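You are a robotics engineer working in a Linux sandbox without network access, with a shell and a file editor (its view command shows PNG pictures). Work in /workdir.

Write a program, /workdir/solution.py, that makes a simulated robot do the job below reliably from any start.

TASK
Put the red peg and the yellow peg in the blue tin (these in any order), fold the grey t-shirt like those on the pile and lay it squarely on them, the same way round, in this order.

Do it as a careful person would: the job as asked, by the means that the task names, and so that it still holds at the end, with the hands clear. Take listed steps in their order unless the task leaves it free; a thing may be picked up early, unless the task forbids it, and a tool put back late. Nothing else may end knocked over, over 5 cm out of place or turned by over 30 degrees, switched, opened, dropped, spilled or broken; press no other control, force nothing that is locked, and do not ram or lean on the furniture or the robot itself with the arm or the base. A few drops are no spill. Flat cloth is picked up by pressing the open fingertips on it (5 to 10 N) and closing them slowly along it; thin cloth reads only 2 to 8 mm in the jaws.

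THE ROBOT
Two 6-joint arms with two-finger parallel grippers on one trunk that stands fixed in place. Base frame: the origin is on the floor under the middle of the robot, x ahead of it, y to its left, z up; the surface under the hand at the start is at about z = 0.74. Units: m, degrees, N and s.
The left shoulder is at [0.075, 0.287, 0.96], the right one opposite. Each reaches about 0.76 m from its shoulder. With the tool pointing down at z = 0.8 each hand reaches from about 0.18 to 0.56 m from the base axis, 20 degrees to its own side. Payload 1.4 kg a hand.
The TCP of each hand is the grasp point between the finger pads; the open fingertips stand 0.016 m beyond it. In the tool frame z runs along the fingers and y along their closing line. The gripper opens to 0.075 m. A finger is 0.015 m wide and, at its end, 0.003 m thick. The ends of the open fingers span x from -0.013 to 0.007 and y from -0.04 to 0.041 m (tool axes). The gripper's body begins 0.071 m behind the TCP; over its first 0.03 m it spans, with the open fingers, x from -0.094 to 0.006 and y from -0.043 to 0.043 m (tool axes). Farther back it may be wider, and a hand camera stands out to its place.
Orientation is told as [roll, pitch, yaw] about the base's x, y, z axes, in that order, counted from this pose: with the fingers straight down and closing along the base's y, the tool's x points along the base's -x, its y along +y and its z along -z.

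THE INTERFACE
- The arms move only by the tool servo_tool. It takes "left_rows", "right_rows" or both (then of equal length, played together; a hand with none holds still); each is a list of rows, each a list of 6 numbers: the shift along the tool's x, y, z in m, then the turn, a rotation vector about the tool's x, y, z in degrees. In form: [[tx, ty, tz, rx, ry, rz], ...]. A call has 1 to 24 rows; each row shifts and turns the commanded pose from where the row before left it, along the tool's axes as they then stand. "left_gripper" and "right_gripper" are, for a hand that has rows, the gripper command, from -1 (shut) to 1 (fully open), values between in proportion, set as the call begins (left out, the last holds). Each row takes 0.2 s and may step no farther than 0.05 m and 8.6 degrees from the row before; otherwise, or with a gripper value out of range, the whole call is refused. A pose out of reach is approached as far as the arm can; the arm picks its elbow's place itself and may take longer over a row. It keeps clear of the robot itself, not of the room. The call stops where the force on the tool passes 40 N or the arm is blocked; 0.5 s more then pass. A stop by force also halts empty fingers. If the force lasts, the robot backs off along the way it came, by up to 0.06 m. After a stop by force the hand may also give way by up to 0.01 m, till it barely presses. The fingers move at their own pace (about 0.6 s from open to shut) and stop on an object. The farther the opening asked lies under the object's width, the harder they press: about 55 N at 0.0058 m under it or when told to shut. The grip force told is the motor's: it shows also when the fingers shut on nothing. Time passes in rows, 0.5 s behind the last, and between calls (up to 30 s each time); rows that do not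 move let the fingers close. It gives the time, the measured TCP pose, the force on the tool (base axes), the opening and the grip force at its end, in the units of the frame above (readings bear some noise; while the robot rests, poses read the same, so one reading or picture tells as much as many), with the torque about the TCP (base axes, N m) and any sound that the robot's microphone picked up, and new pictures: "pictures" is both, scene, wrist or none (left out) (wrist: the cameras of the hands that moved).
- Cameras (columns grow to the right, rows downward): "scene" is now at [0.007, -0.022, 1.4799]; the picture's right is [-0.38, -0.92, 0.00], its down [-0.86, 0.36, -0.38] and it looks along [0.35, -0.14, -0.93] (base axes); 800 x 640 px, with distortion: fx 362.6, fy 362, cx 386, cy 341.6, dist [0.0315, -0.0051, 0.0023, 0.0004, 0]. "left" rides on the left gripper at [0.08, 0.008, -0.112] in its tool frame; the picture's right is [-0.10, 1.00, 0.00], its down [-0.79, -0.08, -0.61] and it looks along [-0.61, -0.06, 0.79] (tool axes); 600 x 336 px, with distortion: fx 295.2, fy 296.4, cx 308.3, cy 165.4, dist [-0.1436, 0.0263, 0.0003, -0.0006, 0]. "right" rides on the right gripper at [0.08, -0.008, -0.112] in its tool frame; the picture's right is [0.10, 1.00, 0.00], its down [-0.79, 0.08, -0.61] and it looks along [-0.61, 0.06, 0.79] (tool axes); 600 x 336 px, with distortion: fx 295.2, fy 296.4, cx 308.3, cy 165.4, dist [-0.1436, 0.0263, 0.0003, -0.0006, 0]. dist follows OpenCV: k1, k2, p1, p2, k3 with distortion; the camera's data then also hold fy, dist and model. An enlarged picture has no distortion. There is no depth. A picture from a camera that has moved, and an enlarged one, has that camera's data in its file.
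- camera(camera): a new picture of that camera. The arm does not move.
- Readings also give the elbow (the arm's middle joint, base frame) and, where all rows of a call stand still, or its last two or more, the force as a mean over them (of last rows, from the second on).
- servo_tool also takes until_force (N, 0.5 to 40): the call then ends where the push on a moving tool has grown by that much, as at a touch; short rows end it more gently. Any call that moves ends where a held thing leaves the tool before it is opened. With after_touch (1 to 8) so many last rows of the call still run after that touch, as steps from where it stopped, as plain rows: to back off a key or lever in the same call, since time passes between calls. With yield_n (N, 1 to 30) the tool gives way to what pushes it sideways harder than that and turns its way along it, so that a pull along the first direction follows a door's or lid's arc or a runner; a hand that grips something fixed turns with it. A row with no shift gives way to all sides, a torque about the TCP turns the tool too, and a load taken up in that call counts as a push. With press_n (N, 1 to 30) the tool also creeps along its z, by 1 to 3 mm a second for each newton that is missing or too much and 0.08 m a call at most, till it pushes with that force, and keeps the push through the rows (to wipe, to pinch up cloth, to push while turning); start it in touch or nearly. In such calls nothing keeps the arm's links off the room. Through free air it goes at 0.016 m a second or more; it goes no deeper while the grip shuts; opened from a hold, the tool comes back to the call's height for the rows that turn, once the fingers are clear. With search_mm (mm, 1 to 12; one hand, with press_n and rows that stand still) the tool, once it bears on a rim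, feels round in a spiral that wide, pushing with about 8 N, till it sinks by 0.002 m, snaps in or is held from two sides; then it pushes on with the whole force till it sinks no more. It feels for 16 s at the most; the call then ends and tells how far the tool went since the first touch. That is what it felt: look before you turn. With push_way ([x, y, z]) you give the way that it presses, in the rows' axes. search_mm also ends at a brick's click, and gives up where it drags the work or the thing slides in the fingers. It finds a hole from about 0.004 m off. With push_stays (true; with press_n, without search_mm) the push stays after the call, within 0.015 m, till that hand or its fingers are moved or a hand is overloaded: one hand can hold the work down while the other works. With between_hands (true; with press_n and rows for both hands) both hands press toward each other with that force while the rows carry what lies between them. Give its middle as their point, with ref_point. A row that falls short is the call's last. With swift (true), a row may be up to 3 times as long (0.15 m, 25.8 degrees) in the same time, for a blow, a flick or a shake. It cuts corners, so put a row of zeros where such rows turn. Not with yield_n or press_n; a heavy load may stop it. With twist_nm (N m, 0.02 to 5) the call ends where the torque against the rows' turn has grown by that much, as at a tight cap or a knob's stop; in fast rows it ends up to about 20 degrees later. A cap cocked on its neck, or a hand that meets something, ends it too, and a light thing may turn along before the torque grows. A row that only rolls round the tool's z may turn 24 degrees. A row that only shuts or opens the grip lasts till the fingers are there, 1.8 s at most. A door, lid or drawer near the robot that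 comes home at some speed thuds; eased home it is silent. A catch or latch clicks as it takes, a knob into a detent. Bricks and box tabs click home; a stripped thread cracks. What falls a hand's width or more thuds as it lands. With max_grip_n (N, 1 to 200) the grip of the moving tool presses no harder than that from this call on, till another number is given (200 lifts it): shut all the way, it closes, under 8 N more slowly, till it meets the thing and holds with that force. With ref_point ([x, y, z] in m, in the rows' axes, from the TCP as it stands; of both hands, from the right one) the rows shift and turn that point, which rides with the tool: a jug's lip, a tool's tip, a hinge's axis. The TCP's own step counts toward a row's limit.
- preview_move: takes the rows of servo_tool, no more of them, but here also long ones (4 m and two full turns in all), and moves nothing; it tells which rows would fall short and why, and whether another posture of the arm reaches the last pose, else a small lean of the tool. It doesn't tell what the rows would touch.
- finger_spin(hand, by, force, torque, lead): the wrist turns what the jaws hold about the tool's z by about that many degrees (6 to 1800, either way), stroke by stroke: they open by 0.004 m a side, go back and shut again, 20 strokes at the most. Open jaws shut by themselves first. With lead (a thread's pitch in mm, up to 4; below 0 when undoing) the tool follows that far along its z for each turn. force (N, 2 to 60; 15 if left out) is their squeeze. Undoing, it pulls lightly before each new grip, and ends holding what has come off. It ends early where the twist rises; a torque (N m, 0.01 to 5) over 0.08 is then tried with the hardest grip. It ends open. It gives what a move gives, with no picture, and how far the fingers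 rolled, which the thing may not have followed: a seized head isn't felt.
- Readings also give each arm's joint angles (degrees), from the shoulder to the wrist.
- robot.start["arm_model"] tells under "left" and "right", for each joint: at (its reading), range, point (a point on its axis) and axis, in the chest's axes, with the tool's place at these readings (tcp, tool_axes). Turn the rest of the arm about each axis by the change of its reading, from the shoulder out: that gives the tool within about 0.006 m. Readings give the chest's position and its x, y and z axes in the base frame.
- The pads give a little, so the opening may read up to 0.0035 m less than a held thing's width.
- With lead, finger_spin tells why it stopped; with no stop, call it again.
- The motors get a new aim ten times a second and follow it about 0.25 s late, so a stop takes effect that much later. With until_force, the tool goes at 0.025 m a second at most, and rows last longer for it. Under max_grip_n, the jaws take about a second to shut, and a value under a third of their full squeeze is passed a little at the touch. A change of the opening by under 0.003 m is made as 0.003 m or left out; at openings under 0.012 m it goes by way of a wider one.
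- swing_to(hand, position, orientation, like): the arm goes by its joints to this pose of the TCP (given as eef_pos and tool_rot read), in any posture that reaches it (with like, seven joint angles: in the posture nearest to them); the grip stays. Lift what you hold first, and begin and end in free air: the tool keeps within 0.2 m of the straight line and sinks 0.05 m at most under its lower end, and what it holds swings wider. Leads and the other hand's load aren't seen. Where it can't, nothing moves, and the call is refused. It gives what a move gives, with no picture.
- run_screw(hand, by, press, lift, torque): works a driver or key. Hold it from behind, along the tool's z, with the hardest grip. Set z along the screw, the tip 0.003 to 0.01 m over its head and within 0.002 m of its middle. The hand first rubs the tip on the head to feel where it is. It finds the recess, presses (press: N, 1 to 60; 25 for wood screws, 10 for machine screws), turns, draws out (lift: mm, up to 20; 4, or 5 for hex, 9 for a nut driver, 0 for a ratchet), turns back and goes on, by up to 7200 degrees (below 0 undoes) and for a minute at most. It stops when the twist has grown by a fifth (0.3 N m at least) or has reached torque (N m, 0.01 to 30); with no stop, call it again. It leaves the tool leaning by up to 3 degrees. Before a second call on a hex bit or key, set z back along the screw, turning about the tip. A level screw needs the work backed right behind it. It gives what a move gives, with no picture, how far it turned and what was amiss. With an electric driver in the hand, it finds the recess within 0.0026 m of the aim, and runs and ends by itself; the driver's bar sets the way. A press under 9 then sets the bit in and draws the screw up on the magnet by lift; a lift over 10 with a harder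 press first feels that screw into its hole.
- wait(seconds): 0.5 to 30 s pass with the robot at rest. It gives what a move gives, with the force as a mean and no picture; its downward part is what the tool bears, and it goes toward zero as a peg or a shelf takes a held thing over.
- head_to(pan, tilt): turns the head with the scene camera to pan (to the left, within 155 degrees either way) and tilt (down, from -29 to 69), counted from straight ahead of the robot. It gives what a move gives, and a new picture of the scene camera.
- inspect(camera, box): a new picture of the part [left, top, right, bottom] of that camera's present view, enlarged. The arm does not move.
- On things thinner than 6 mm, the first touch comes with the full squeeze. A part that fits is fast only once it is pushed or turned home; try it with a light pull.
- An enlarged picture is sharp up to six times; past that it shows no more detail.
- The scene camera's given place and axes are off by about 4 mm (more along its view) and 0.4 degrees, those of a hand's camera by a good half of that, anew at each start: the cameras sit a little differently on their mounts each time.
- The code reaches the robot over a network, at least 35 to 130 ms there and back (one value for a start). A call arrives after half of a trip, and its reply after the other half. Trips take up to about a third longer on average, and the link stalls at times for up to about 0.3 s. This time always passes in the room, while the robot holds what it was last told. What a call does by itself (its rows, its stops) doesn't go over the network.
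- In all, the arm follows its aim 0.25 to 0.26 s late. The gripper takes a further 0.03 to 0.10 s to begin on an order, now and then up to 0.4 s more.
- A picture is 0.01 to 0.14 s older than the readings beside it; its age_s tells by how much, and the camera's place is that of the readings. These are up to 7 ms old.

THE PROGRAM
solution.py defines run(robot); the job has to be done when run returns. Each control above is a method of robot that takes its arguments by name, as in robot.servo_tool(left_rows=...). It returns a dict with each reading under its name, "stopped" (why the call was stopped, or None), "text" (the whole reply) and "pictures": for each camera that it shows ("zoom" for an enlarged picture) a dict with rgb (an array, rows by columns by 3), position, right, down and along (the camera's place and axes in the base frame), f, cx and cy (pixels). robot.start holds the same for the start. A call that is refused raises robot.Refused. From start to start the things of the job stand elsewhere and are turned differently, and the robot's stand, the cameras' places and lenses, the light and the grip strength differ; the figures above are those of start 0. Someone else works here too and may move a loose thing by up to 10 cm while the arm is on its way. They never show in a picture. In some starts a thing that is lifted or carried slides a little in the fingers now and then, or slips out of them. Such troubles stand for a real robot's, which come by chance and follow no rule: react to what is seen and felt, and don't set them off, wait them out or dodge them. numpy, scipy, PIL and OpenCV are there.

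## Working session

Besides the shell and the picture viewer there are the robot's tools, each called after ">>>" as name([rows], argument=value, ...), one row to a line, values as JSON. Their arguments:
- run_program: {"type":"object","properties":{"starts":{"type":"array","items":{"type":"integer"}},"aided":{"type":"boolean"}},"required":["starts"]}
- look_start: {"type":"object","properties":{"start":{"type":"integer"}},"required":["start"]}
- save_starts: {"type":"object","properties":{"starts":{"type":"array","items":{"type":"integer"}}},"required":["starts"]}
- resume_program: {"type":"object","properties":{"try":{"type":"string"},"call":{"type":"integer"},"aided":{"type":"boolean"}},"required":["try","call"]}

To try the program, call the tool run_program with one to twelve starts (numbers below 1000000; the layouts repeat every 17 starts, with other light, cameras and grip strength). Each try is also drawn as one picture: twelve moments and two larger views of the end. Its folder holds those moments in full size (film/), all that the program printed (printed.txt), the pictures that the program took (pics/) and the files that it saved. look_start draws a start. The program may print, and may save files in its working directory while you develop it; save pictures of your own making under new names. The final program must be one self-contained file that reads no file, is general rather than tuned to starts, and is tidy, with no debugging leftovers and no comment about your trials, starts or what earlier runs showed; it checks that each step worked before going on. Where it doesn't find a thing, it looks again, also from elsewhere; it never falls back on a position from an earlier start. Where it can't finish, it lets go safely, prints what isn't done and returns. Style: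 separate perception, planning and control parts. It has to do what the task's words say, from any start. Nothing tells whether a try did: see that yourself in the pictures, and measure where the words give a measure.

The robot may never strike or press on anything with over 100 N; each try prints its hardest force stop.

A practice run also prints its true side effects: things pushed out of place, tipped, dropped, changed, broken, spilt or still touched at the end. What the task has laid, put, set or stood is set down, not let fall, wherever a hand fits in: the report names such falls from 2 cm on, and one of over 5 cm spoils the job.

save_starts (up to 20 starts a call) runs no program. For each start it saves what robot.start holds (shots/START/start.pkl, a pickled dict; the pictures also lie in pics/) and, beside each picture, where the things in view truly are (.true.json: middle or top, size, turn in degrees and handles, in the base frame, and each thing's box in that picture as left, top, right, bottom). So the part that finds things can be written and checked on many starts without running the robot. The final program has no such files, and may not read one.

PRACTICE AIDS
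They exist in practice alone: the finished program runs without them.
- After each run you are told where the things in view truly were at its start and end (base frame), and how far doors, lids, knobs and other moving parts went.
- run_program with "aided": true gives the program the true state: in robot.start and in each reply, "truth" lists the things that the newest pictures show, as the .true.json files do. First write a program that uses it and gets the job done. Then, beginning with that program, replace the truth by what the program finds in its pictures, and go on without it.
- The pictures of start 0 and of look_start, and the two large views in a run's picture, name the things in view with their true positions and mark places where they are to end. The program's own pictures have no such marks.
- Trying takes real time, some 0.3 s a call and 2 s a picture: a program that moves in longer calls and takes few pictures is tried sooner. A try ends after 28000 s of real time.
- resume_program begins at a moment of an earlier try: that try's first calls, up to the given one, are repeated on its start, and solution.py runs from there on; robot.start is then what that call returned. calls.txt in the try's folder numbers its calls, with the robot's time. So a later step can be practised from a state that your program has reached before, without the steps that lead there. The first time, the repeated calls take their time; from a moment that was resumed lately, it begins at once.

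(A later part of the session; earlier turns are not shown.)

>>> run_program(starts=[0,5,7,36,17,22,24,2,4,39,8,12], aided=true)

```text
start 0: the program ran to its end; ended at 359 s after 194 calls; force stops 0; side effects: none; picture: runs/040_start0/film.png
truly, at the start (base frame, m): red peg middle [0.343, 0.074, 0.748], turned -112.0 degrees; peg tin top [0.628, 0.171, 0.744], turned -102.0 degrees; yellow peg middle [0.43, 0.079, 0.748], turned -90.0 degrees; grey t-shirt middle [0.444, -0.18, 0.742], its own corners (two of the hem, then the upper outer ends) [[0.184, -0.362, 0.742], [0.184, 0.002, 0.743], [0.571, 0.095, 0.743], [0.571, -0.455, 0.743]], the middle of its top edge [0.668, -0.18, 0.742], 100% lying open; hessian middle [0.332, 0.334, 0.759], its own corners [[0.314, 0.443, 0.743], [0.346, 0.346, 0.743], [0.417, 0.236, 0.743], [0.229, 0.319, 0.743]], 35% lying open; folded grey t-shirt middle [0.317, -0.538, 0.771], turned -91.0 degrees
truly, at the end (base frame, m): red peg middle [0.627, 0.192, 0.752], turned -9.0 degrees; peg tin top [0.627, 0.171, 0.744], turned -102.0 degrees; yellow peg middle [0.628, 0.165, 0.752], turned -6.0 degrees; grey t-shirt middle [0.314, -0.532, 0.793], its own corners (two of the hem, then the upper outer ends) [[0.424, -0.491, 0.791], [0.429, -0.559, 0.793], [0.317, -0.521, 0.786], [0.34, -0.446, 0.792]], the middle of its top edge [0.427, -0.558, 0.796], 29% lying open; hessian middle [0.332, 0.334, 0.759], its own corners [[0.314, 0.443, 0.743], [0.346, 0.346, 0.743], [0.417, 0.236, 0.743], [0.229, 0.319, 0.743]], 35% lying open; folded grey t-shirt middle [0.317, -0.538, 0.771], turned -91.0 degrees; folded grey t-shirt middle [0.326, -0.547, 0.75], turned -93.0 degrees; short fence middle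 [0.53, 0.37, 0.758], turned -90.0 degrees; long fence middle [0.495, 0.635, 0.759], turned -90.0 degrees; short fence middle [0.58, 0.37, 0.758], turned -90.0 degrees; long fence middle [0.545, 0.635, 0.758], turned -90.0 degrees

start 5: the program ran to its end; ended at 382 s after 199 calls; force stops 0; side effects: none; picture: runs/040_start5/film.png
truly, at the start (base frame, m): red peg middle [0.237, 0.036, 0.748], turned -25.0 degrees; peg tin top [0.586, 0.18, 0.744], turned -97.0 degrees; yellow peg middle [0.376, 0.063, 0.748], turned -90.0 degrees; grey t-shirt middle [0.444, -0.18, 0.742], its own corners (two of the hem, then the upper outer ends) [[0.184, -0.362, 0.742], [0.184, 0.002, 0.743], [0.571, 0.095, 0.743], [0.571, -0.455, 0.743]], the middle of its top edge [0.668, -0.18, 0.742], 100% lying open; hessian middle [0.332, 0.334, 0.759], its own corners [[0.314, 0.443, 0.743], [0.346, 0.346, 0.743], [0.417, 0.236, 0.743], [0.229, 0.319, 0.743]], 35% lying open; blue tin middle [0.586, 0.18, 0.757], turned -97.0 degrees; short fence middle [0.53, 0.37, 0.758], turned -90.0 degrees; short fence middle [0.58, 0.37, 0.758], turned -90.0 degrees; folded grey t-shirt middle [0.39, -0.578, 0.771], turned -89.0 degrees
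truly, at the end (base frame, m): red peg middle [0.582, 0.204, 0.752], turned -6.0 degrees; peg tin top [0.579, 0.182, 0.744], turned -96.0 degrees; yellow peg middle [0.573, 0.172, 0.752], turned -4.0 degrees; grey t-shirt middle [0.389, -0.565, 0.793], its own corners (two of the hem, then the upper outer ends) [[0.51, -0.533, 0.794], [0.508, -0.611, 0.794], [0.405, -0.666, 0.791], [0.384, -0.451, 0.784]], the middle of its top edge [0.495, -0.552, 0.789], 28% lying open; hessian middle [0.332, 0.334, 0.759], its own corners [[0.314, 0.443, 0.743], [0.346, 0.346, 0.743], [0.417, 0.236, 0.743], [0.229, 0.319, 0.743]], 35% lying open; short fence middle [0.53, 0.37, 0.758], turned -90.0 degrees; folded grey t-shirt middle [0.39, -0.578, 0.771], turned -89.0 degrees; folded grey t-shirt middle [0.4, -0.586, 0.75], turned -92.0 degrees; long fence middle [0.495, 0.635, 0.759], turned -90.0 degrees; short fence middle [0.58, 0.37, 0.758], turned -90.0 degrees; long fence middle [0.545, 0.635, 0.758], turned -90.0 degrees

start 7: the program ran to its end; ended at 360 s after 183 calls; force stops 0; side effects: none; picture: runs/040_start7/film.png
truly, at the start (base frame, m): red peg middle [0.335, 0.014, 0.748], turned -121.0 degrees; peg tin top [0.688, 0.079, 0.744], turned -115.0 degrees; yellow peg middle [0.402, 0.022, 0.748], turned -86.0 degrees; grey t-shirt middle [0.444, -0.23, 0.742], its own corners (two of the hem, then the upper outer ends) [[0.184, -0.412, 0.742], [0.184, -0.048, 0.743], [0.571, 0.045, 0.743], [0.571, -0.505, 0.743]], the middle of its top edge [0.668, -0.23, 0.742], 100% lying open; long fence middle [0.495, 0.585, 0.759], turned -90.0 degrees; hessian middle [0.332, 0.284, 0.759], its own corners [[0.314, 0.393, 0.743],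 [0.346, 0.296, 0.743], [0.417, 0.186, 0.743], [0.229, 0.269, 0.743]], 35% lying open; long fence middle [0.545, 0.585, 0.758], turned -90.0 degrees; short fence middle [0.53, 0.32, 0.758], turned -90.0 degrees; short fence middle [0.58, 0.32, 0.758], turned -90.0 degrees; casting frame leaflet middle [0.734, 0.505, 0.873], turned -90.0 degrees; folded grey t-shirt middle [0.359, -0.607, 0.771], turned -99.0 degrees; folded grey t-shirt middle [0.367, -0.623, 0.75], turned -101.0 degrees
truly, at the end (base frame, m): red peg middle [0.69, 0.1, 0.752], turned -27.0 degrees; peg tin top [0.687, 0.08, 0.744], turned -115.0 degrees; yellow peg middle [0.682, 0.066, 0.752], turned -24.0 degrees; grey t-shirt middle [0.354, -0.583, 0.793], its own corners (two of the hem, then the upper outer ends) [[0.462, -0.529, 0.796], [0.46, -0.618, 0.791], [0.363, -0.556, 0.797], [0.384, -0.529, 0.806]], the middle of its top edge [0.469, -0.595, 0.79], 27% lying open; hessian middle [0.332, 0.284, 0.759], its own corners [[0.314, 0.393, 0.743], [0.346, 0.296, 0.743], [0.417, 0.186, 0.743], [0.229, 0.269, 0.743]], 35% lying open; folded grey t-shirt middle [0.359, -0.607, 0.771], turned -99.0 degrees; folded grey t-shirt middle [0.367, -0.623, 0.75], turned -101.0 degrees; long fence middle [0.495, 0.585, 0.759], turned -90.0 degrees; short fence middle [0.53, 0.32, 0.758], turned -90.0 degrees; long fence middle [0.545, 0.585, 0.758], turned -90.0 degrees; short fence middle [0.58, 0.32, 0.758], turned -90.0 degrees

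start 36: the program ran to its end; ended at 361 s after 205 calls; force stops 0; side effects: none; picture: runs/040_start36/film.png
truly, at the start (base frame, m): red peg middle [0.373, 0.106, 0.748], turned -114.0 degrees; peg tin top [0.744, 0.129, 0.744], turned -102.0 degrees; yellow peg middle [0.466, 0.129, 0.748], turned -73.0 degrees; grey t-shirt middle [0.494, -0.13, 0.742], its own corners (two of the hem, then the upper outer ends) [[0.234, -0.312, 0.742], [0.234, 0.052, 0.743], [0.621, 0.145, 0.743], [0.621, -0.405, 0.743]], the middle of its top edge [0.718, -0.13, 0.742], 100% lying open; hessian middle [0.382, 0.384, 0.759], its own corners [[0.364, 0.493, 0.743], [0.396, 0.396, 0.743], [0.467, 0.286, 0.743], [0.279, 0.369, 0.743]], 35% lying open; short fence middle [0.58, 0.42, 0.758], turned -90.0 degrees; folded grey t-shirt middle [0.404, -0.501, 0.771], turned -93.0 degrees; folded grey t-shirt middle [0.413, -0.512, 0.75], turned -96.0 degrees; long fence middle [0.545, 0.685, 0.759], turned -90.0 degrees
truly, at the end (base frame, m): red peg middle [0.756, 0.153, 0.752], turned -1.0 degrees; peg tin top [0.744, 0.129, 0.744], turned -102.0 degrees; yellow peg middle [0.746, 0.123, 0.752], turned -13.0 degrees; grey t-shirt middle [0.403, -0.479, 0.791], its own corners (two of the hem, then the upper outer ends) [[0.529, -0.445, 0.796], [0.518, -0.539, 0.792], [0.418, -0.507, 0.786], [0.433, -0.412, 0.793]], the middle of its top edge [0.509, -0.478, 0.788], 30% lying open; hessian middle [0.382, 0.384, 0.759], its own corners [[0.364, 0.493, 0.743], [0.396, 0.396, 0.743], [0.467, 0.286, 0.743], [0.279, 0.369, 0.743]], 35% lying open; folded grey t-shirt middle [0.404, -0.501, 0.771], turned -93.0 degrees; folded grey t-shirt middle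 [0.413, -0.512, 0.75], turned -96.0 degrees; short fence middle [0.58, 0.42, 0.758], turned -90.0 degrees

start 17: the program ran to its end; ended at 349 s after 190 calls; force stops 0; side effects: none; picture: runs/040_start17/film.png
truly, at the start (base frame, m): red peg middle [0.343, 0.074, 0.748], turned -112.0 degrees; peg tin top [0.628, 0.171, 0.744], turned -102.0 degrees; yellow peg middle [0.43, 0.079, 0.748], turned -90.0 degrees; grey t-shirt middle [0.444, -0.18, 0.742], its own corners (two of the hem, then the upper outer ends) [[0.184, -0.362, 0.742], [0.184, 0.002, 0.743], [0.571, 0.095, 0.743], [0.571, -0.455, 0.743]], the middle of its top edge [0.668, -0.18, 0.742], 100% lying open; hessian middle [0.332, 0.334, 0.759], its own corners [[0.314, 0.443, 0.743], [0.346, 0.346, 0.743], [0.417, 0.236, 0.743], [0.229, 0.319, 0.743]], 35% lying open; blue tin middle [0.628, 0.171, 0.757], turned -102.0 degrees; short fence middle [0.53, 0.37, 0.758], turned -90.0 degrees; short fence middle [0.58, 0.37, 0.758], turned -90.0 degrees; folded grey t-shirt middle [0.317, -0.538, 0.771], turned -91.0 degrees
truly, at the end (base frame, m): red peg middle [0.631, 0.196, 0.752], turned -8.0 degrees; peg tin top [0.63, 0.17, 0.744], turned -102.0 degrees; yellow peg middle [0.629, 0.164, 0.752], turned -7.0 degrees; grey t-shirt middle [0.313, -0.55, 0.794], its own corners (two of the hem, then the upper outer ends) [[0.43, -0.561, 0.796], [0.425, -0.579, 0.793], [0.271, -0.531, 0.786], [0.332, -0.481, 0.79]], the middle of its top edge [0.422, -0.587, 0.795], 26% lying open; hessian middle [0.332, 0.334, 0.759], its own corners [[0.314, 0.443, 0.743], [0.346, 0.346, 0.743], [0.417, 0.236, 0.743], [0.229, 0.319, 0.743]], 35% lying open; folded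 grey t-shirt middle [0.317, -0.538, 0.771], turned -91.0 degrees; folded grey t-shirt middle [0.326, -0.547, 0.75], turned -93.0 degrees; short fence middle [0.53, 0.37, 0.758], turned -90.0 degrees; long fence middle [0.495, 0.635, 0.759], turned -90.0 degrees; short fence middle [0.58, 0.37, 0.758], turned -90.0 degrees; long fence middle [0.545, 0.635, 0.758], turned -90.0 degrees

start 22: the program ran to its end; ended at 368 s after 198 calls; force stops 0; side effects: none; picture: runs/040_start22/film.png
truly, at the start (base frame, m): red peg middle [0.237, 0.036, 0.748], turned -25.0 degrees; peg tin top [0.586, 0.18, 0.744], turned -97.0 degrees; yellow peg middle [0.376, 0.063, 0.748], turned -90.0 degrees; grey t-shirt middle [0.444, -0.18, 0.742], its own corners (two of the hem, then the upper outer ends) [[0.184, -0.362, 0.742], [0.184, 0.002, 0.743], [0.571, 0.095, 0.743], [0.571, -0.455, 0.743]], the middle of its top edge [0.668, -0.18, 0.742], 100% lying open; hessian middle [0.332, 0.334, 0.759], its own corners [[0.314, 0.443, 0.743], [0.346, 0.346, 0.743], [0.417, 0.236, 0.743], [0.229, 0.319, 0.743]], 35% lying open; blue tin middle [0.586, 0.18, 0.757], turned -97.0 degrees; short fence middle [0.53, 0.37, 0.758], turned -90.0 degrees; short fence middle [0.58, 0.37, 0.758], turned -90.0 degrees; folded grey t-shirt middle [0.39, -0.578, 0.771], turned -89.0 degrees; folded grey t-shirt middle [0.4, -0.586, 0.75], turned -92.0 degrees
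truly, at the end (base frame, m): red peg middle [0.581, 0.194, 0.752], turned -6.0 degrees; peg tin top [0.586, 0.18, 0.744], turned -97.0 degrees; yellow peg middle [0.576, 0.168, 0.752], turned -4.0 degrees; grey t-shirt middle [0.393, -0.573, 0.793], its own corners (two of the hem, then the upper outer ends) [[0.508, -0.524, 0.795], [0.515, -0.626, 0.792], [0.405, -0.538, 0.795], [0.408, -0.585, 0.786]], the middle of its top edge [0.494, -0.615, 0.792], 28% lying open; hessian middle [0.332, 0.334, 0.759], its own corners [[0.314, 0.443, 0.743], [0.346, 0.346, 0.743], [0.417, 0.236, 0.743], [0.229, 0.319, 0.743]], 35% lying open; folded grey t-shirt middle [0.39, -0.578, 0.771], turned -89.0 degrees; short fence middle [0.53, 0.37, 0.758], turned -90.0 degrees; folded grey t-shirt middle [0.4, -0.586, 0.75], turned -92.0 degrees; long fence middle [0.495, 0.635, 0.759], turned -90.0 degrees; short fence middle [0.58, 0.37, 0.758], turned -90.0 degrees; long fence middle [0.545, 0.635, 0.758], turned -90.0 degrees

start 24: the program ran to its end; ended at 99 s after 67 calls; force stops 0; side effects: none; picture: runs/040_start24/film.png
truly, at the start (base frame, m): red peg middle [0.335, 0.014, 0.748], turned -121.0 degrees; peg tin top [0.688, 0.079, 0.744], turned -115.0 degrees; yellow peg middle [0.402, 0.022, 0.748], turned -86.0 degrees; grey t-shirt middle [0.444, -0.23, 0.742], its own corners (two of the hem, then the upper outer ends) [[0.184, -0.412, 0.742], [0.184, -0.048, 0.743], [0.571, 0.045, 0.743], [0.571, -0.505, 0.743]], the middle of its top edge [0.668, -0.23, 0.742], 100% lying open; long fence middle [0.495, 0.585, 0.759], turned -90.0 degrees; hessian middle [0.332, 0.284, 0.759], its own corners [[0.314, 0.393, 0.743],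 [0.346, 0.296, 0.743], [0.417, 0.186, 0.743], [0.229, 0.269, 0.743]], 35% lying open; long fence middle [0.545, 0.585, 0.758], turned -90.0 degrees; short fence middle [0.53, 0.32, 0.758], turned -90.0 degrees; short fence middle [0.58, 0.32, 0.758], turned -90.0 degrees; casting frame leaflet middle [0.734, 0.505, 0.873], turned -90.0 degrees
truly, at the end (base frame, m): red peg middle [0.7, 0.099, 0.752], turned -25.0 degrees; peg tin top [0.685, 0.079, 0.744], turned -116.0 degrees; yellow peg middle [0.67, 0.069, 0.752], turned -27.0 degrees; grey t-shirt middle [0.436, -0.223, 0.742], its own corners (two of the hem, then the upper outer ends) [[0.174, -0.4, 0.742], [0.181, -0.041, 0.743], [0.564, 0.05, 0.742], [0.559, -0.498, 0.742]], the middle of its top edge [0.66, -0.225, 0.742], 100% lying open; hessian middle [0.332, 0.284, 0.759], its own corners [[0.314, 0.393, 0.743], [0.346, 0.296, 0.743], [0.417, 0.186, 0.743], [0.229, 0.269, 0.743]], 35% lying open; folded grey t-shirt middle [0.359, -0.607, 0.771], turned -99.0 degrees; long fence middle [0.495, 0.585, 0.759], turned -90.0 degrees; short fence middle [0.53, 0.32, 0.758], turned -90.0 degrees; folded grey t-shirt middle [0.367, -0.623, 0.75], turned -101.0 degrees; long fence middle [0.545, 0.585, 0.758], turned -90.0 degrees; short fence middle [0.58, 0.32, 0.758], turned -90.0 degrees
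SETBACK fold the shirt's left side in the left hand did not get where it was sent
END 'NoneType' object has no attribute 'origin'

start 2: the program ran to its end; ended at 346 s after 191 calls; force stops 0; side effects: none; picture: runs/040_start2/film.png
truly, at the start (base frame, m): red peg middle [0.373, 0.106, 0.748], turned -114.0 degrees; peg tin top [0.744, 0.129, 0.744], turned -102.0 degrees; yellow peg middle [0.466, 0.129, 0.748], turned -73.0 degrees; grey t-shirt middle [0.494, -0.13, 0.742], its own corners (two of the hem, then the upper outer ends) [[0.234, -0.312, 0.742], [0.234, 0.052, 0.743], [0.621, 0.145, 0.743], [0.621, -0.405, 0.743]], the middle of its top edge [0.718, -0.13, 0.742], 100% lying open; hessian middle [0.382, 0.384, 0.759], its own corners [[0.364, 0.493, 0.743], [0.396, 0.396, 0.743], [0.467, 0.286, 0.743], [0.279, 0.369, 0.743]], 35% lying open; folded grey t-shirt middle [0.404, -0.501, 0.771], turned -93.0 degrees
truly, at the end (base frame, m): red peg middle [0.761, 0.148, 0.752], turned -12.0 degrees; peg tin top [0.747, 0.128, 0.744], turned -103.0 degrees; yellow peg middle [0.745, 0.122, 0.752], turned -4.0 degrees; grey t-shirt middle [0.401, -0.492, 0.794], its own corners (two of the hem, then the upper outer ends) [[0.532, -0.43, 0.795], [0.529, -0.577, 0.786], [0.349, -0.481, 0.79], [0.411, -0.384, 0.792]], the middle of its top edge [0.494, -0.529, 0.787], 30% lying open; hessian middle [0.382, 0.384, 0.759], its own corners [[0.364, 0.493, 0.743], [0.396, 0.396, 0.743], [0.467, 0.286, 0.743], [0.279, 0.369, 0.743]], 35% lying open; folded grey t-shirt middle [0.404, -0.501, 0.771], turned -93.0 degrees; folded grey t-shirt middle [0.413, -0.512, 0.75], turned -96.0 degrees; short fence middle [0.58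, 0.42, 0.758], turned -90.0 degrees

start 4: the program ran to its end; ended at 359 s after 189 calls; force stops 0; side effects: none; picture: runs/040_start4/film.png
truly, at the start (base frame, m): red peg middle [0.332, 0.068, 0.748], turned -30.0 degrees; peg tin top [0.622, 0.171, 0.744], turned -95.0 degrees; yellow peg middle [0.44, 0.09, 0.748], turned -89.0 degrees; grey t-shirt middle [0.444, -0.18, 0.742], its own corners (two of the hem, then the upper outer ends) [[0.184, -0.362, 0.742], [0.184, 0.002, 0.743], [0.571, 0.095, 0.743], [0.571, -0.455, 0.743]], the middle of its top edge [0.668, -0.18, 0.742], 100% lying open; hessian middle [0.332, 0.334, 0.759], its own corners [[0.314, 0.443, 0.743], [0.346, 0.346, 0.743], [0.417, 0.236, 0.743], [0.229, 0.319, 0.743]], 35% lying open; blue tin middle [0.622, 0.171, 0.757], turned -95.0 degrees; short fence middle [0.53, 0.37, 0.758], turned -90.0 degrees; short fence middle [0.58, 0.37, 0.758], turned -90.0 degrees
truly, at the end (base frame, m): red peg middle [0.626, 0.182, 0.752], turned -6.0 degrees; peg tin top [0.623, 0.17, 0.744], turned -95.0 degrees; yellow peg middle [0.626, 0.156, 0.752], turned -7.0 degrees; grey t-shirt middle [0.381, -0.573, 0.794], its own corners (two of the hem, then the upper outer ends) [[0.495, -0.548, 0.79], [0.5, -0.601, 0.793], [0.392, -0.527, 0.796], [0.384, -0.56, 0.787]], the middle of its top edge [0.493, -0.586, 0.79], 26% lying open; hessian middle [0.332, 0.334, 0.759], its own corners [[0.314, 0.443, 0.743], [0.346, 0.346, 0.743], [0.417, 0.236, 0.743], [0.229, 0.319, 0.743]], 35% lying open; folded grey t-shirt middle [0.384, -0.571, 0.771], turned -89.0 degrees; short fence middle [0.53, 0.37, 0.758], turned -90.0 degrees; folded grey t-shirt middle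 [0.393, -0.578, 0.75], turned -92.0 degrees; long fence middle [0.495, 0.635, 0.759], turned -90.0 degrees; short fence middle [0.58, 0.37, 0.758], turned -90.0 degrees; long fence middle [0.545, 0.635, 0.758], turned -90.0 degrees

start 39: the program ran to its end; ended at 375 s after 193 calls; force stops 0; side effects: none; picture: runs/040_start39/film.png
truly, at the start (base frame, m): red peg middle [0.237, 0.036, 0.748], turned -25.0 degrees; peg tin top [0.586, 0.18, 0.744], turned -97.0 degrees; yellow peg middle [0.376, 0.063, 0.748], turned -90.0 degrees; grey t-shirt middle [0.444, -0.18, 0.742], its own corners (two of the hem, then the upper outer ends) [[0.184, -0.362, 0.742], [0.184, 0.002, 0.743], [0.571, 0.095, 0.743], [0.571, -0.455, 0.743]], the middle of its top edge [0.668, -0.18, 0.742], 100% lying open; hessian middle [0.332, 0.334, 0.759], its own corners [[0.314, 0.443, 0.743], [0.346, 0.346, 0.743], [0.417, 0.236, 0.743], [0.229, 0.319, 0.743]], 35% lying open; blue tin middle [0.586, 0.18, 0.757], turned -97.0 degrees; short fence middle [0.53, 0.37, 0.758], turned -90.0 degrees; short fence middle [0.58, 0.37, 0.758], turned -90.0 degrees
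truly, at the end (base frame, m): red peg middle [0.586, 0.21, 0.752], turned 0.0 degrees; peg tin top [0.586, 0.18, 0.744], turned -97.0 degrees; yellow peg middle [0.59, 0.167, 0.752], turned -16.0 degrees; grey t-shirt middle [0.393, -0.567, 0.794], its own corners (two of the hem, then the upper outer ends) [[0.514, -0.529, 0.789], [0.504, -0.612, 0.795], [0.424, -0.551, 0.789], [0.416, -0.507, 0.797]], the middle of its top edge [0.496, -0.579, 0.788], 29% lying open; hessian middle [0.332, 0.334, 0.759], its own corners [[0.314, 0.443, 0.743], [0.346, 0.346, 0.743], [0.417, 0.236, 0.743], [0.229, 0.319, 0.743]], 35% lying open; folded grey t-shirt middle [0.39, -0.578, 0.771], turned -89.0 degrees; short fence middle [0.53, 0.37, 0.758], turned -90.0 degrees; folded grey t-shirt middle [0.4, -0.586, 0.75], turned -92.0 degrees; long fence middle [0.495, 0.635, 0.759], turned -90.0 degrees; short fence middle [0.58, 0.37, 0.758], turned -90.0 degrees; long fence middle [0.545, 0.635, 0.758], turned -90.0 degrees

start 8: the program ran to its end; ended at 349 s after 191 calls; force stops 0; side effects: red peg was let fall 4 cm into its place; picture: runs/040_start8/film.png
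truly, at the start (base frame, m): red peg middle [0.429, 0.123, 0.748], turned -99.0 degrees; peg tin top [0.797, 0.155, 0.744], turned -57.0 degrees; yellow peg middle [0.501, 0.135, 0.748], turned -89.0 degrees; grey t-shirt middle [0.544, -0.13, 0.742], its own corners (two of the hem, then the upper outer ends) [[0.284, -0.312, 0.742], [0.284, 0.052, 0.743], [0.671, 0.145, 0.743], [0.671, -0.405, 0.743]], the middle of its top edge [0.768, -0.13, 0.742], 100% lying open; hessian middle [0.432, 0.384, 0.759], its own corners [[0.414, 0.493, 0.743], [0.446, 0.396, 0.743], [0.517, 0.286, 0.743], [0.329, 0.369, 0.743]], 35% lying open
truly, at the end (base frame, m): red peg middle [0.778, 0.151, 0.752], turned -12.0 degrees; peg tin top [0.797, 0.155, 0.744], turned -57.0 degrees; yellow peg middle [0.775, 0.132, 0.763], turned -32.0 degrees; grey t-shirt middle [0.398, -0.473, 0.794], its own corners (two of the hem, then the upper outer ends) [[0.526, -0.443, 0.791], [0.516, -0.511, 0.798], [0.373, -0.493, 0.79], [0.405, -0.383, 0.789]], the middle of its top edge [0.504, -0.495, 0.789], 29% lying open; hessian middle [0.432, 0.384, 0.759], its own corners [[0.414, 0.493, 0.743], [0.446, 0.396, 0.743], [0.517, 0.286, 0.743], [0.329, 0.369, 0.743]], 35% lying open; folded grey t-shirt middle [0.411, -0.484, 0.771], turned -96.0 degrees; folded grey t-shirt middle [0.419, -0.498, 0.75], turned -98.0 degrees

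start 12: the program ran to its end; ended at 357 s after 195 calls; force stops 0; side effects: none; picture: runs/040_start12/film.png
truly, at the start (base frame, m): red peg middle [0.316, 0.176, 0.748], turned -164.0 degrees; peg tin top [0.668, 0.206, 0.744], turned -114.0 degrees; yellow peg middle [0.539, 0.223, 0.748], turned -51.0 degrees; grey t-shirt middle [0.444, -0.13, 0.742], its own corners (two of the hem, then the upper outer ends) [[0.184, -0.312, 0.742], [0.184, 0.052, 0.743], [0.571, 0.145, 0.743], [0.571, -0.405, 0.743]], the middle of its top edge [0.668, -0.13, 0.742], 100% lying open; hessian middle [0.332, 0.384, 0.759], its own corners [[0.314, 0.493, 0.743], [0.346, 0.396, 0.743], [0.417, 0.286, 0.743], [0.229, 0.369, 0.743]], 35% lying open; long fence middle [0.495, 0.685, 0.759], turned -90.0 degrees; long fence middle [0.545, 0.685, 0.758], turned -90.0 degrees; short fence middle [0.53, 0.42, 0.758], turned -90.0 degrees; short fence middle [0.58, 0.42, 0.758], turned -90.0 degrees
truly, at the end (base frame, m): red peg middle [0.679, 0.219, 0.752], turned 122.0 degrees; peg tin top [0.669, 0.206, 0.744], turned -113.0 degrees; yellow peg middle [0.681, 0.188, 0.768], turned -26.0 degrees; grey t-shirt middle [0.329, -0.519, 0.794], its own corners (two of the hem, then the upper outer ends) [[0.412, -0.451, 0.795], [0.423, -0.483, 0.797], [0.295, -0.497, 0.794], [0.352, -0.493, 0.786]], the middle of its top edge [0.447, -0.516, 0.794], 27% lying open; hessian middle [0.332, 0.384, 0.759], its own corners [[0.314, 0.493, 0.743], [0.346, 0.396, 0.743], [0.417, 0.286, 0.743], [0.229, 0.369, 0.743]], 35% lying open; folded grey t-shirt middle [0.341, -0.513, 0.771], turned -79.0 degrees; folded grey t-shirt middle [0.355, -0.512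, 0.75], turned -82.0 degrees; short fence middle [0.53, 0.42, 0.758], turned -90.0 degrees; short fence middle [0.58, 0.42, 0.758], turned -90.0 degrees; long fence middle [0.495, 0.685, 0.759], turned -90.0 degrees
```

```bash
cd /workdir && wc -l src/*.py && cat src/1_base.py && cat dev/cfg.py && ls runs | tail -15
```

```text
  184 src/1_base.py
  437 src/2_see.py
  393 src/3_plan.py
  184 src/4_act.py
  283 src/5_job.py
 1481 total
"""Put two pegs in a tin, fold a t-shirt like those on a pile and lay it on the pile.

The shirt lies face down with its collar away from the robot. Its sides are folded in and its
shoulders are folded over onto its hem, which leaves it face up. It is then turned round on the
table, slid beside the pile and drawn onto the pile by one corner.

Lengths are in m, angles in degrees and forces in N. A garment's own frame has u towards the
collar and v to the left of that.
"""
import re
from dataclasses import dataclass

import cv2
import numpy as np
from scipy import ndimage
from scipy.optimize import least_squares
from scipy.spatial.transform import Rotation

# ======================================================================================
# The things and the robot
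# ======================================================================================

TABLE = 0.74
LAYER = 0.003                              # one thickness of the shirt
PEG_SIZE = np.array([0.076, 0.02, 0.016])
TIN_INSIDE = np.array([0.104, 0.094])
TIN_WALL, TIN_FLOOR, TIN_RIM = 0.003, 0.744, 0.775
FOLDED_SIZE = np.array([0.244, 0.215])
PILE_TOP = 0.781
# The left half of the flat shirt, from the hem's corner round the sleeve to the collar.
HALF_SHIRT = np.array([(0, 0.182), (0.288, 0.182), (0.276, 0.216), (0.376, 0.279),
                       (0.386, 0.273), (0.444, 0.169), (0.481, 0.073), (0.495, 0.057),
                       (0.481, 0.03), (0.477, 0)])
SHIRT_LENGTH = HALF_SHIRT[:, 0].max()
NECK = HALF_SHIRT[-1, 0]

SIDE = {"left": 1, "right": -1}
OTHER = {"left": "right", "right": "left"}
SHOULDER = {hand: np.array([0.06, 0.3 * side, 0.96]) for hand, side in SIDE.items()}
PLATE_FRONT, PLATE_TOP, PLATE_HALF_WIDTH = 0.165, 0.877, 0.49    # the space kept round the arms' plate
FULL_OPENING = 0.075
FINGERTIP = np.array([-0.003, 0, 0.016])   # in the tool frame
TOOL_DOWN = np.diag([-1.0, 1.0, -1.0])


class Setback(Exception):
    """A step did not work."""


class Slip(Setback):
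    """Cloth has slipped out of a hand."""


# ======================================================================================
# Geometry
# ======================================================================================

def wrap(angle, period=360):
    return (angle + period / 2) % period - period / 2


def heading(vector):
    return float(np.degrees(np.arctan2(vector[1], vector[0])))


def direction(angle):
    return np.array([np.cos(np.radians(angle)), np.sin(np.radians(angle))])


def distance(a, b):
    """Distance between two points, seen from above."""
    return float(np.hypot(a[0] - b[0], a[1] - b[1]))


def at_height(points, z):
    points = np.asarray(points, float)[..., :2]
    return np.concatenate([points, np.full(points.shape[:-1] + (1,), z)], axis=-1)


def signed_distance(polygon, points):
    """Distances of points from a polygon's outline, negative inside it."""
    edges = np.roll(polygon, -1, axis=0) - polygon
    spokes = np.reshape(points, (-1, 1, 2)) - polygon
    along = np.clip((spokes * edges).sum(-1) / ((edges ** 2).sum(-1) + 1e-18), 0, 1)
    gaps = np.linalg.norm(spokes - along[..., None] * edges, axis=-1).min(axis=1)
    straddles = (spokes[..., 1] < 0) != (spokes[..., 1] < edges[:, 1])
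    leftward = edges[:, 0] * spokes[..., 1] > edges[:, 1] * spokes[..., 0]
    inside = (straddles & (leftward == (edges[:, 1] > 0))).sum(axis=1) % 2 == 1
    return np.where(inside, -gaps, gaps)


def robust_fit(misfit, guess, spread, scales):
    """Parameters within about spread of guess that make most of misfit's values small."""
    guess, spread = np.asarray(guess, float), np.asarray(spread, float)
    step = np.zeros(len(guess))
    for scale in scales:
        def residuals(step):
            errors = misfit(guess + step * spread) / scale
            return np.r_[0.6 * np.sign(errors) * np.sqrt(np.log1p(errors ** 2)), step]
        step = least_squares(residuals, step, xtol=1e-4, ftol=1e-4, max_nfev=40).x
    return guess + step * spread


@dataclass(frozen=True)
class Frame:
    """A place and a direction on the table."""
    origin: np.ndarray
    yaw: float

    @property
    def axes(self):
        return np.array([direction(self.yaw), direction(self.yaw + 90)])

    def to_base(self, points):
        return self.origin + np.asarray(points, float) @ self.axes

    def to_own(self, points):
        return (np.asarray(points, float)[..., :2] - self.origin) @ self.axes.T


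@dataclass(frozen=True)
class Box(Frame):
    """A rectangle on the table, with its origin in the middle."""
    size: np.ndarray

    def corner(self, signs):
        return self.to_base(np.multiply(signs, self.size) / 2)

    @property
    def polygon(self):
        return self.corner([(1, 1), (-1, 1), (-1, -1), (1, -1)])


def tool_axes(yaw, tilt=0.0, roll=0.0):
    """The tool's axes. Tilt points the fingers along yaw, roll points them to the left of it."""
    angles = np.stack(np.broadcast_arrays(roll, np.negative(tilt), yaw), axis=-1)
    return Rotation.from_euler("xyz", angles, degrees=True).as_matrix() @ TOOL_DOWN


def tip_offset(axes):
    """From the TCP to the middle of the fingertips, at the height of their lower edge."""
    return axes @ FINGERTIP - 0.01 * np.abs(axes[..., 2, :1]) * [0, 0, 1]


@dataclass(frozen=True)
class Pose:
    """Where a hand's fingertips are and how its tool is turned."""
    tip: np.ndarray
    axes: np.ndarray

    @property
    def tcp(self):
        return self.tip - tip_offset(self.axes)

    @property
    def angles(self):
        """Yaw, tilt and roll."""
        roll, pitch, yaw = Rotation.from_matrix(self.axes @ TOOL_DOWN).as_euler("xyz", degrees=True)
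        return np.array([yaw, -pitch, roll])

    def shifted(self, shift):
        return Pose(self.tip + shift, self.axes)

    def raised(self, height):
        return self.shifted([0, 0, height])

    def turn_to(self, other):
        """The rotation vector, about the tool's axes, that gives the other pose's axes."""
        return Rotation.from_matrix(self.axes.T @ other.axes).as_rotvec(degrees=True)

    def towards(self, other, share):
        turn = Rotation.from_rotvec(self.turn_to(other) * share, degrees=True).as_matrix()
        return Pose(self.tip + (other.tip - self.tip) * share, self.axes @ turn)


def shirt_polygon(left_fold=None):
    """The flat shirt's outline; left_fold is the v of its left fold at hem and shoulder."""
    left = HALF_SHIRT
    if left_fold is not None:
        shoulder = np.interp(left_fold[1], HALF_SHIRT[:3:-1, 1], HALF_SHIRT[:3:-1, 0])
        left = np.vstack([(0, left_fold[0]), (shoulder, left_fold[1]), HALF_SHIRT[6:]])
    return np.vstack([left, HALF_SHIRT[-2::-1] * [1, -1]])


TRACE="find_flat_shirt find_half_folded_shirt find_bundle find_pile find_hem plan_work_place tin_from_hand peg_in_hand"
WATCH=("grey t-shirt","folded grey t-shirt")
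STEPS=range(8)
V={}
def SETUP(job):
    s=which(job); k=[0,5,7,36, 17,22,24,2, 4,39,8,12].index(s)
    V.update([dict(yaw=-18,grip=(-0.002,-0.002)),dict(yaw=30,grip=(0.006,0)),dict(yaw=30,grip=(0.006,0))][k//4]); V["hem"]=[None,None,((-40,15,-15),(-5,-8,-35))][k//4]; log("variant",V)
def FINISH(job): job.eyes.close_up(job.bundle.origin,0.28)
039_start4
039_start5
039_start7
040_start0
040_start12
040_start17
040_start2
040_start22
040_start24
040_start36
040_start39
040_start4
040_start5
040_start7
040_start8
```

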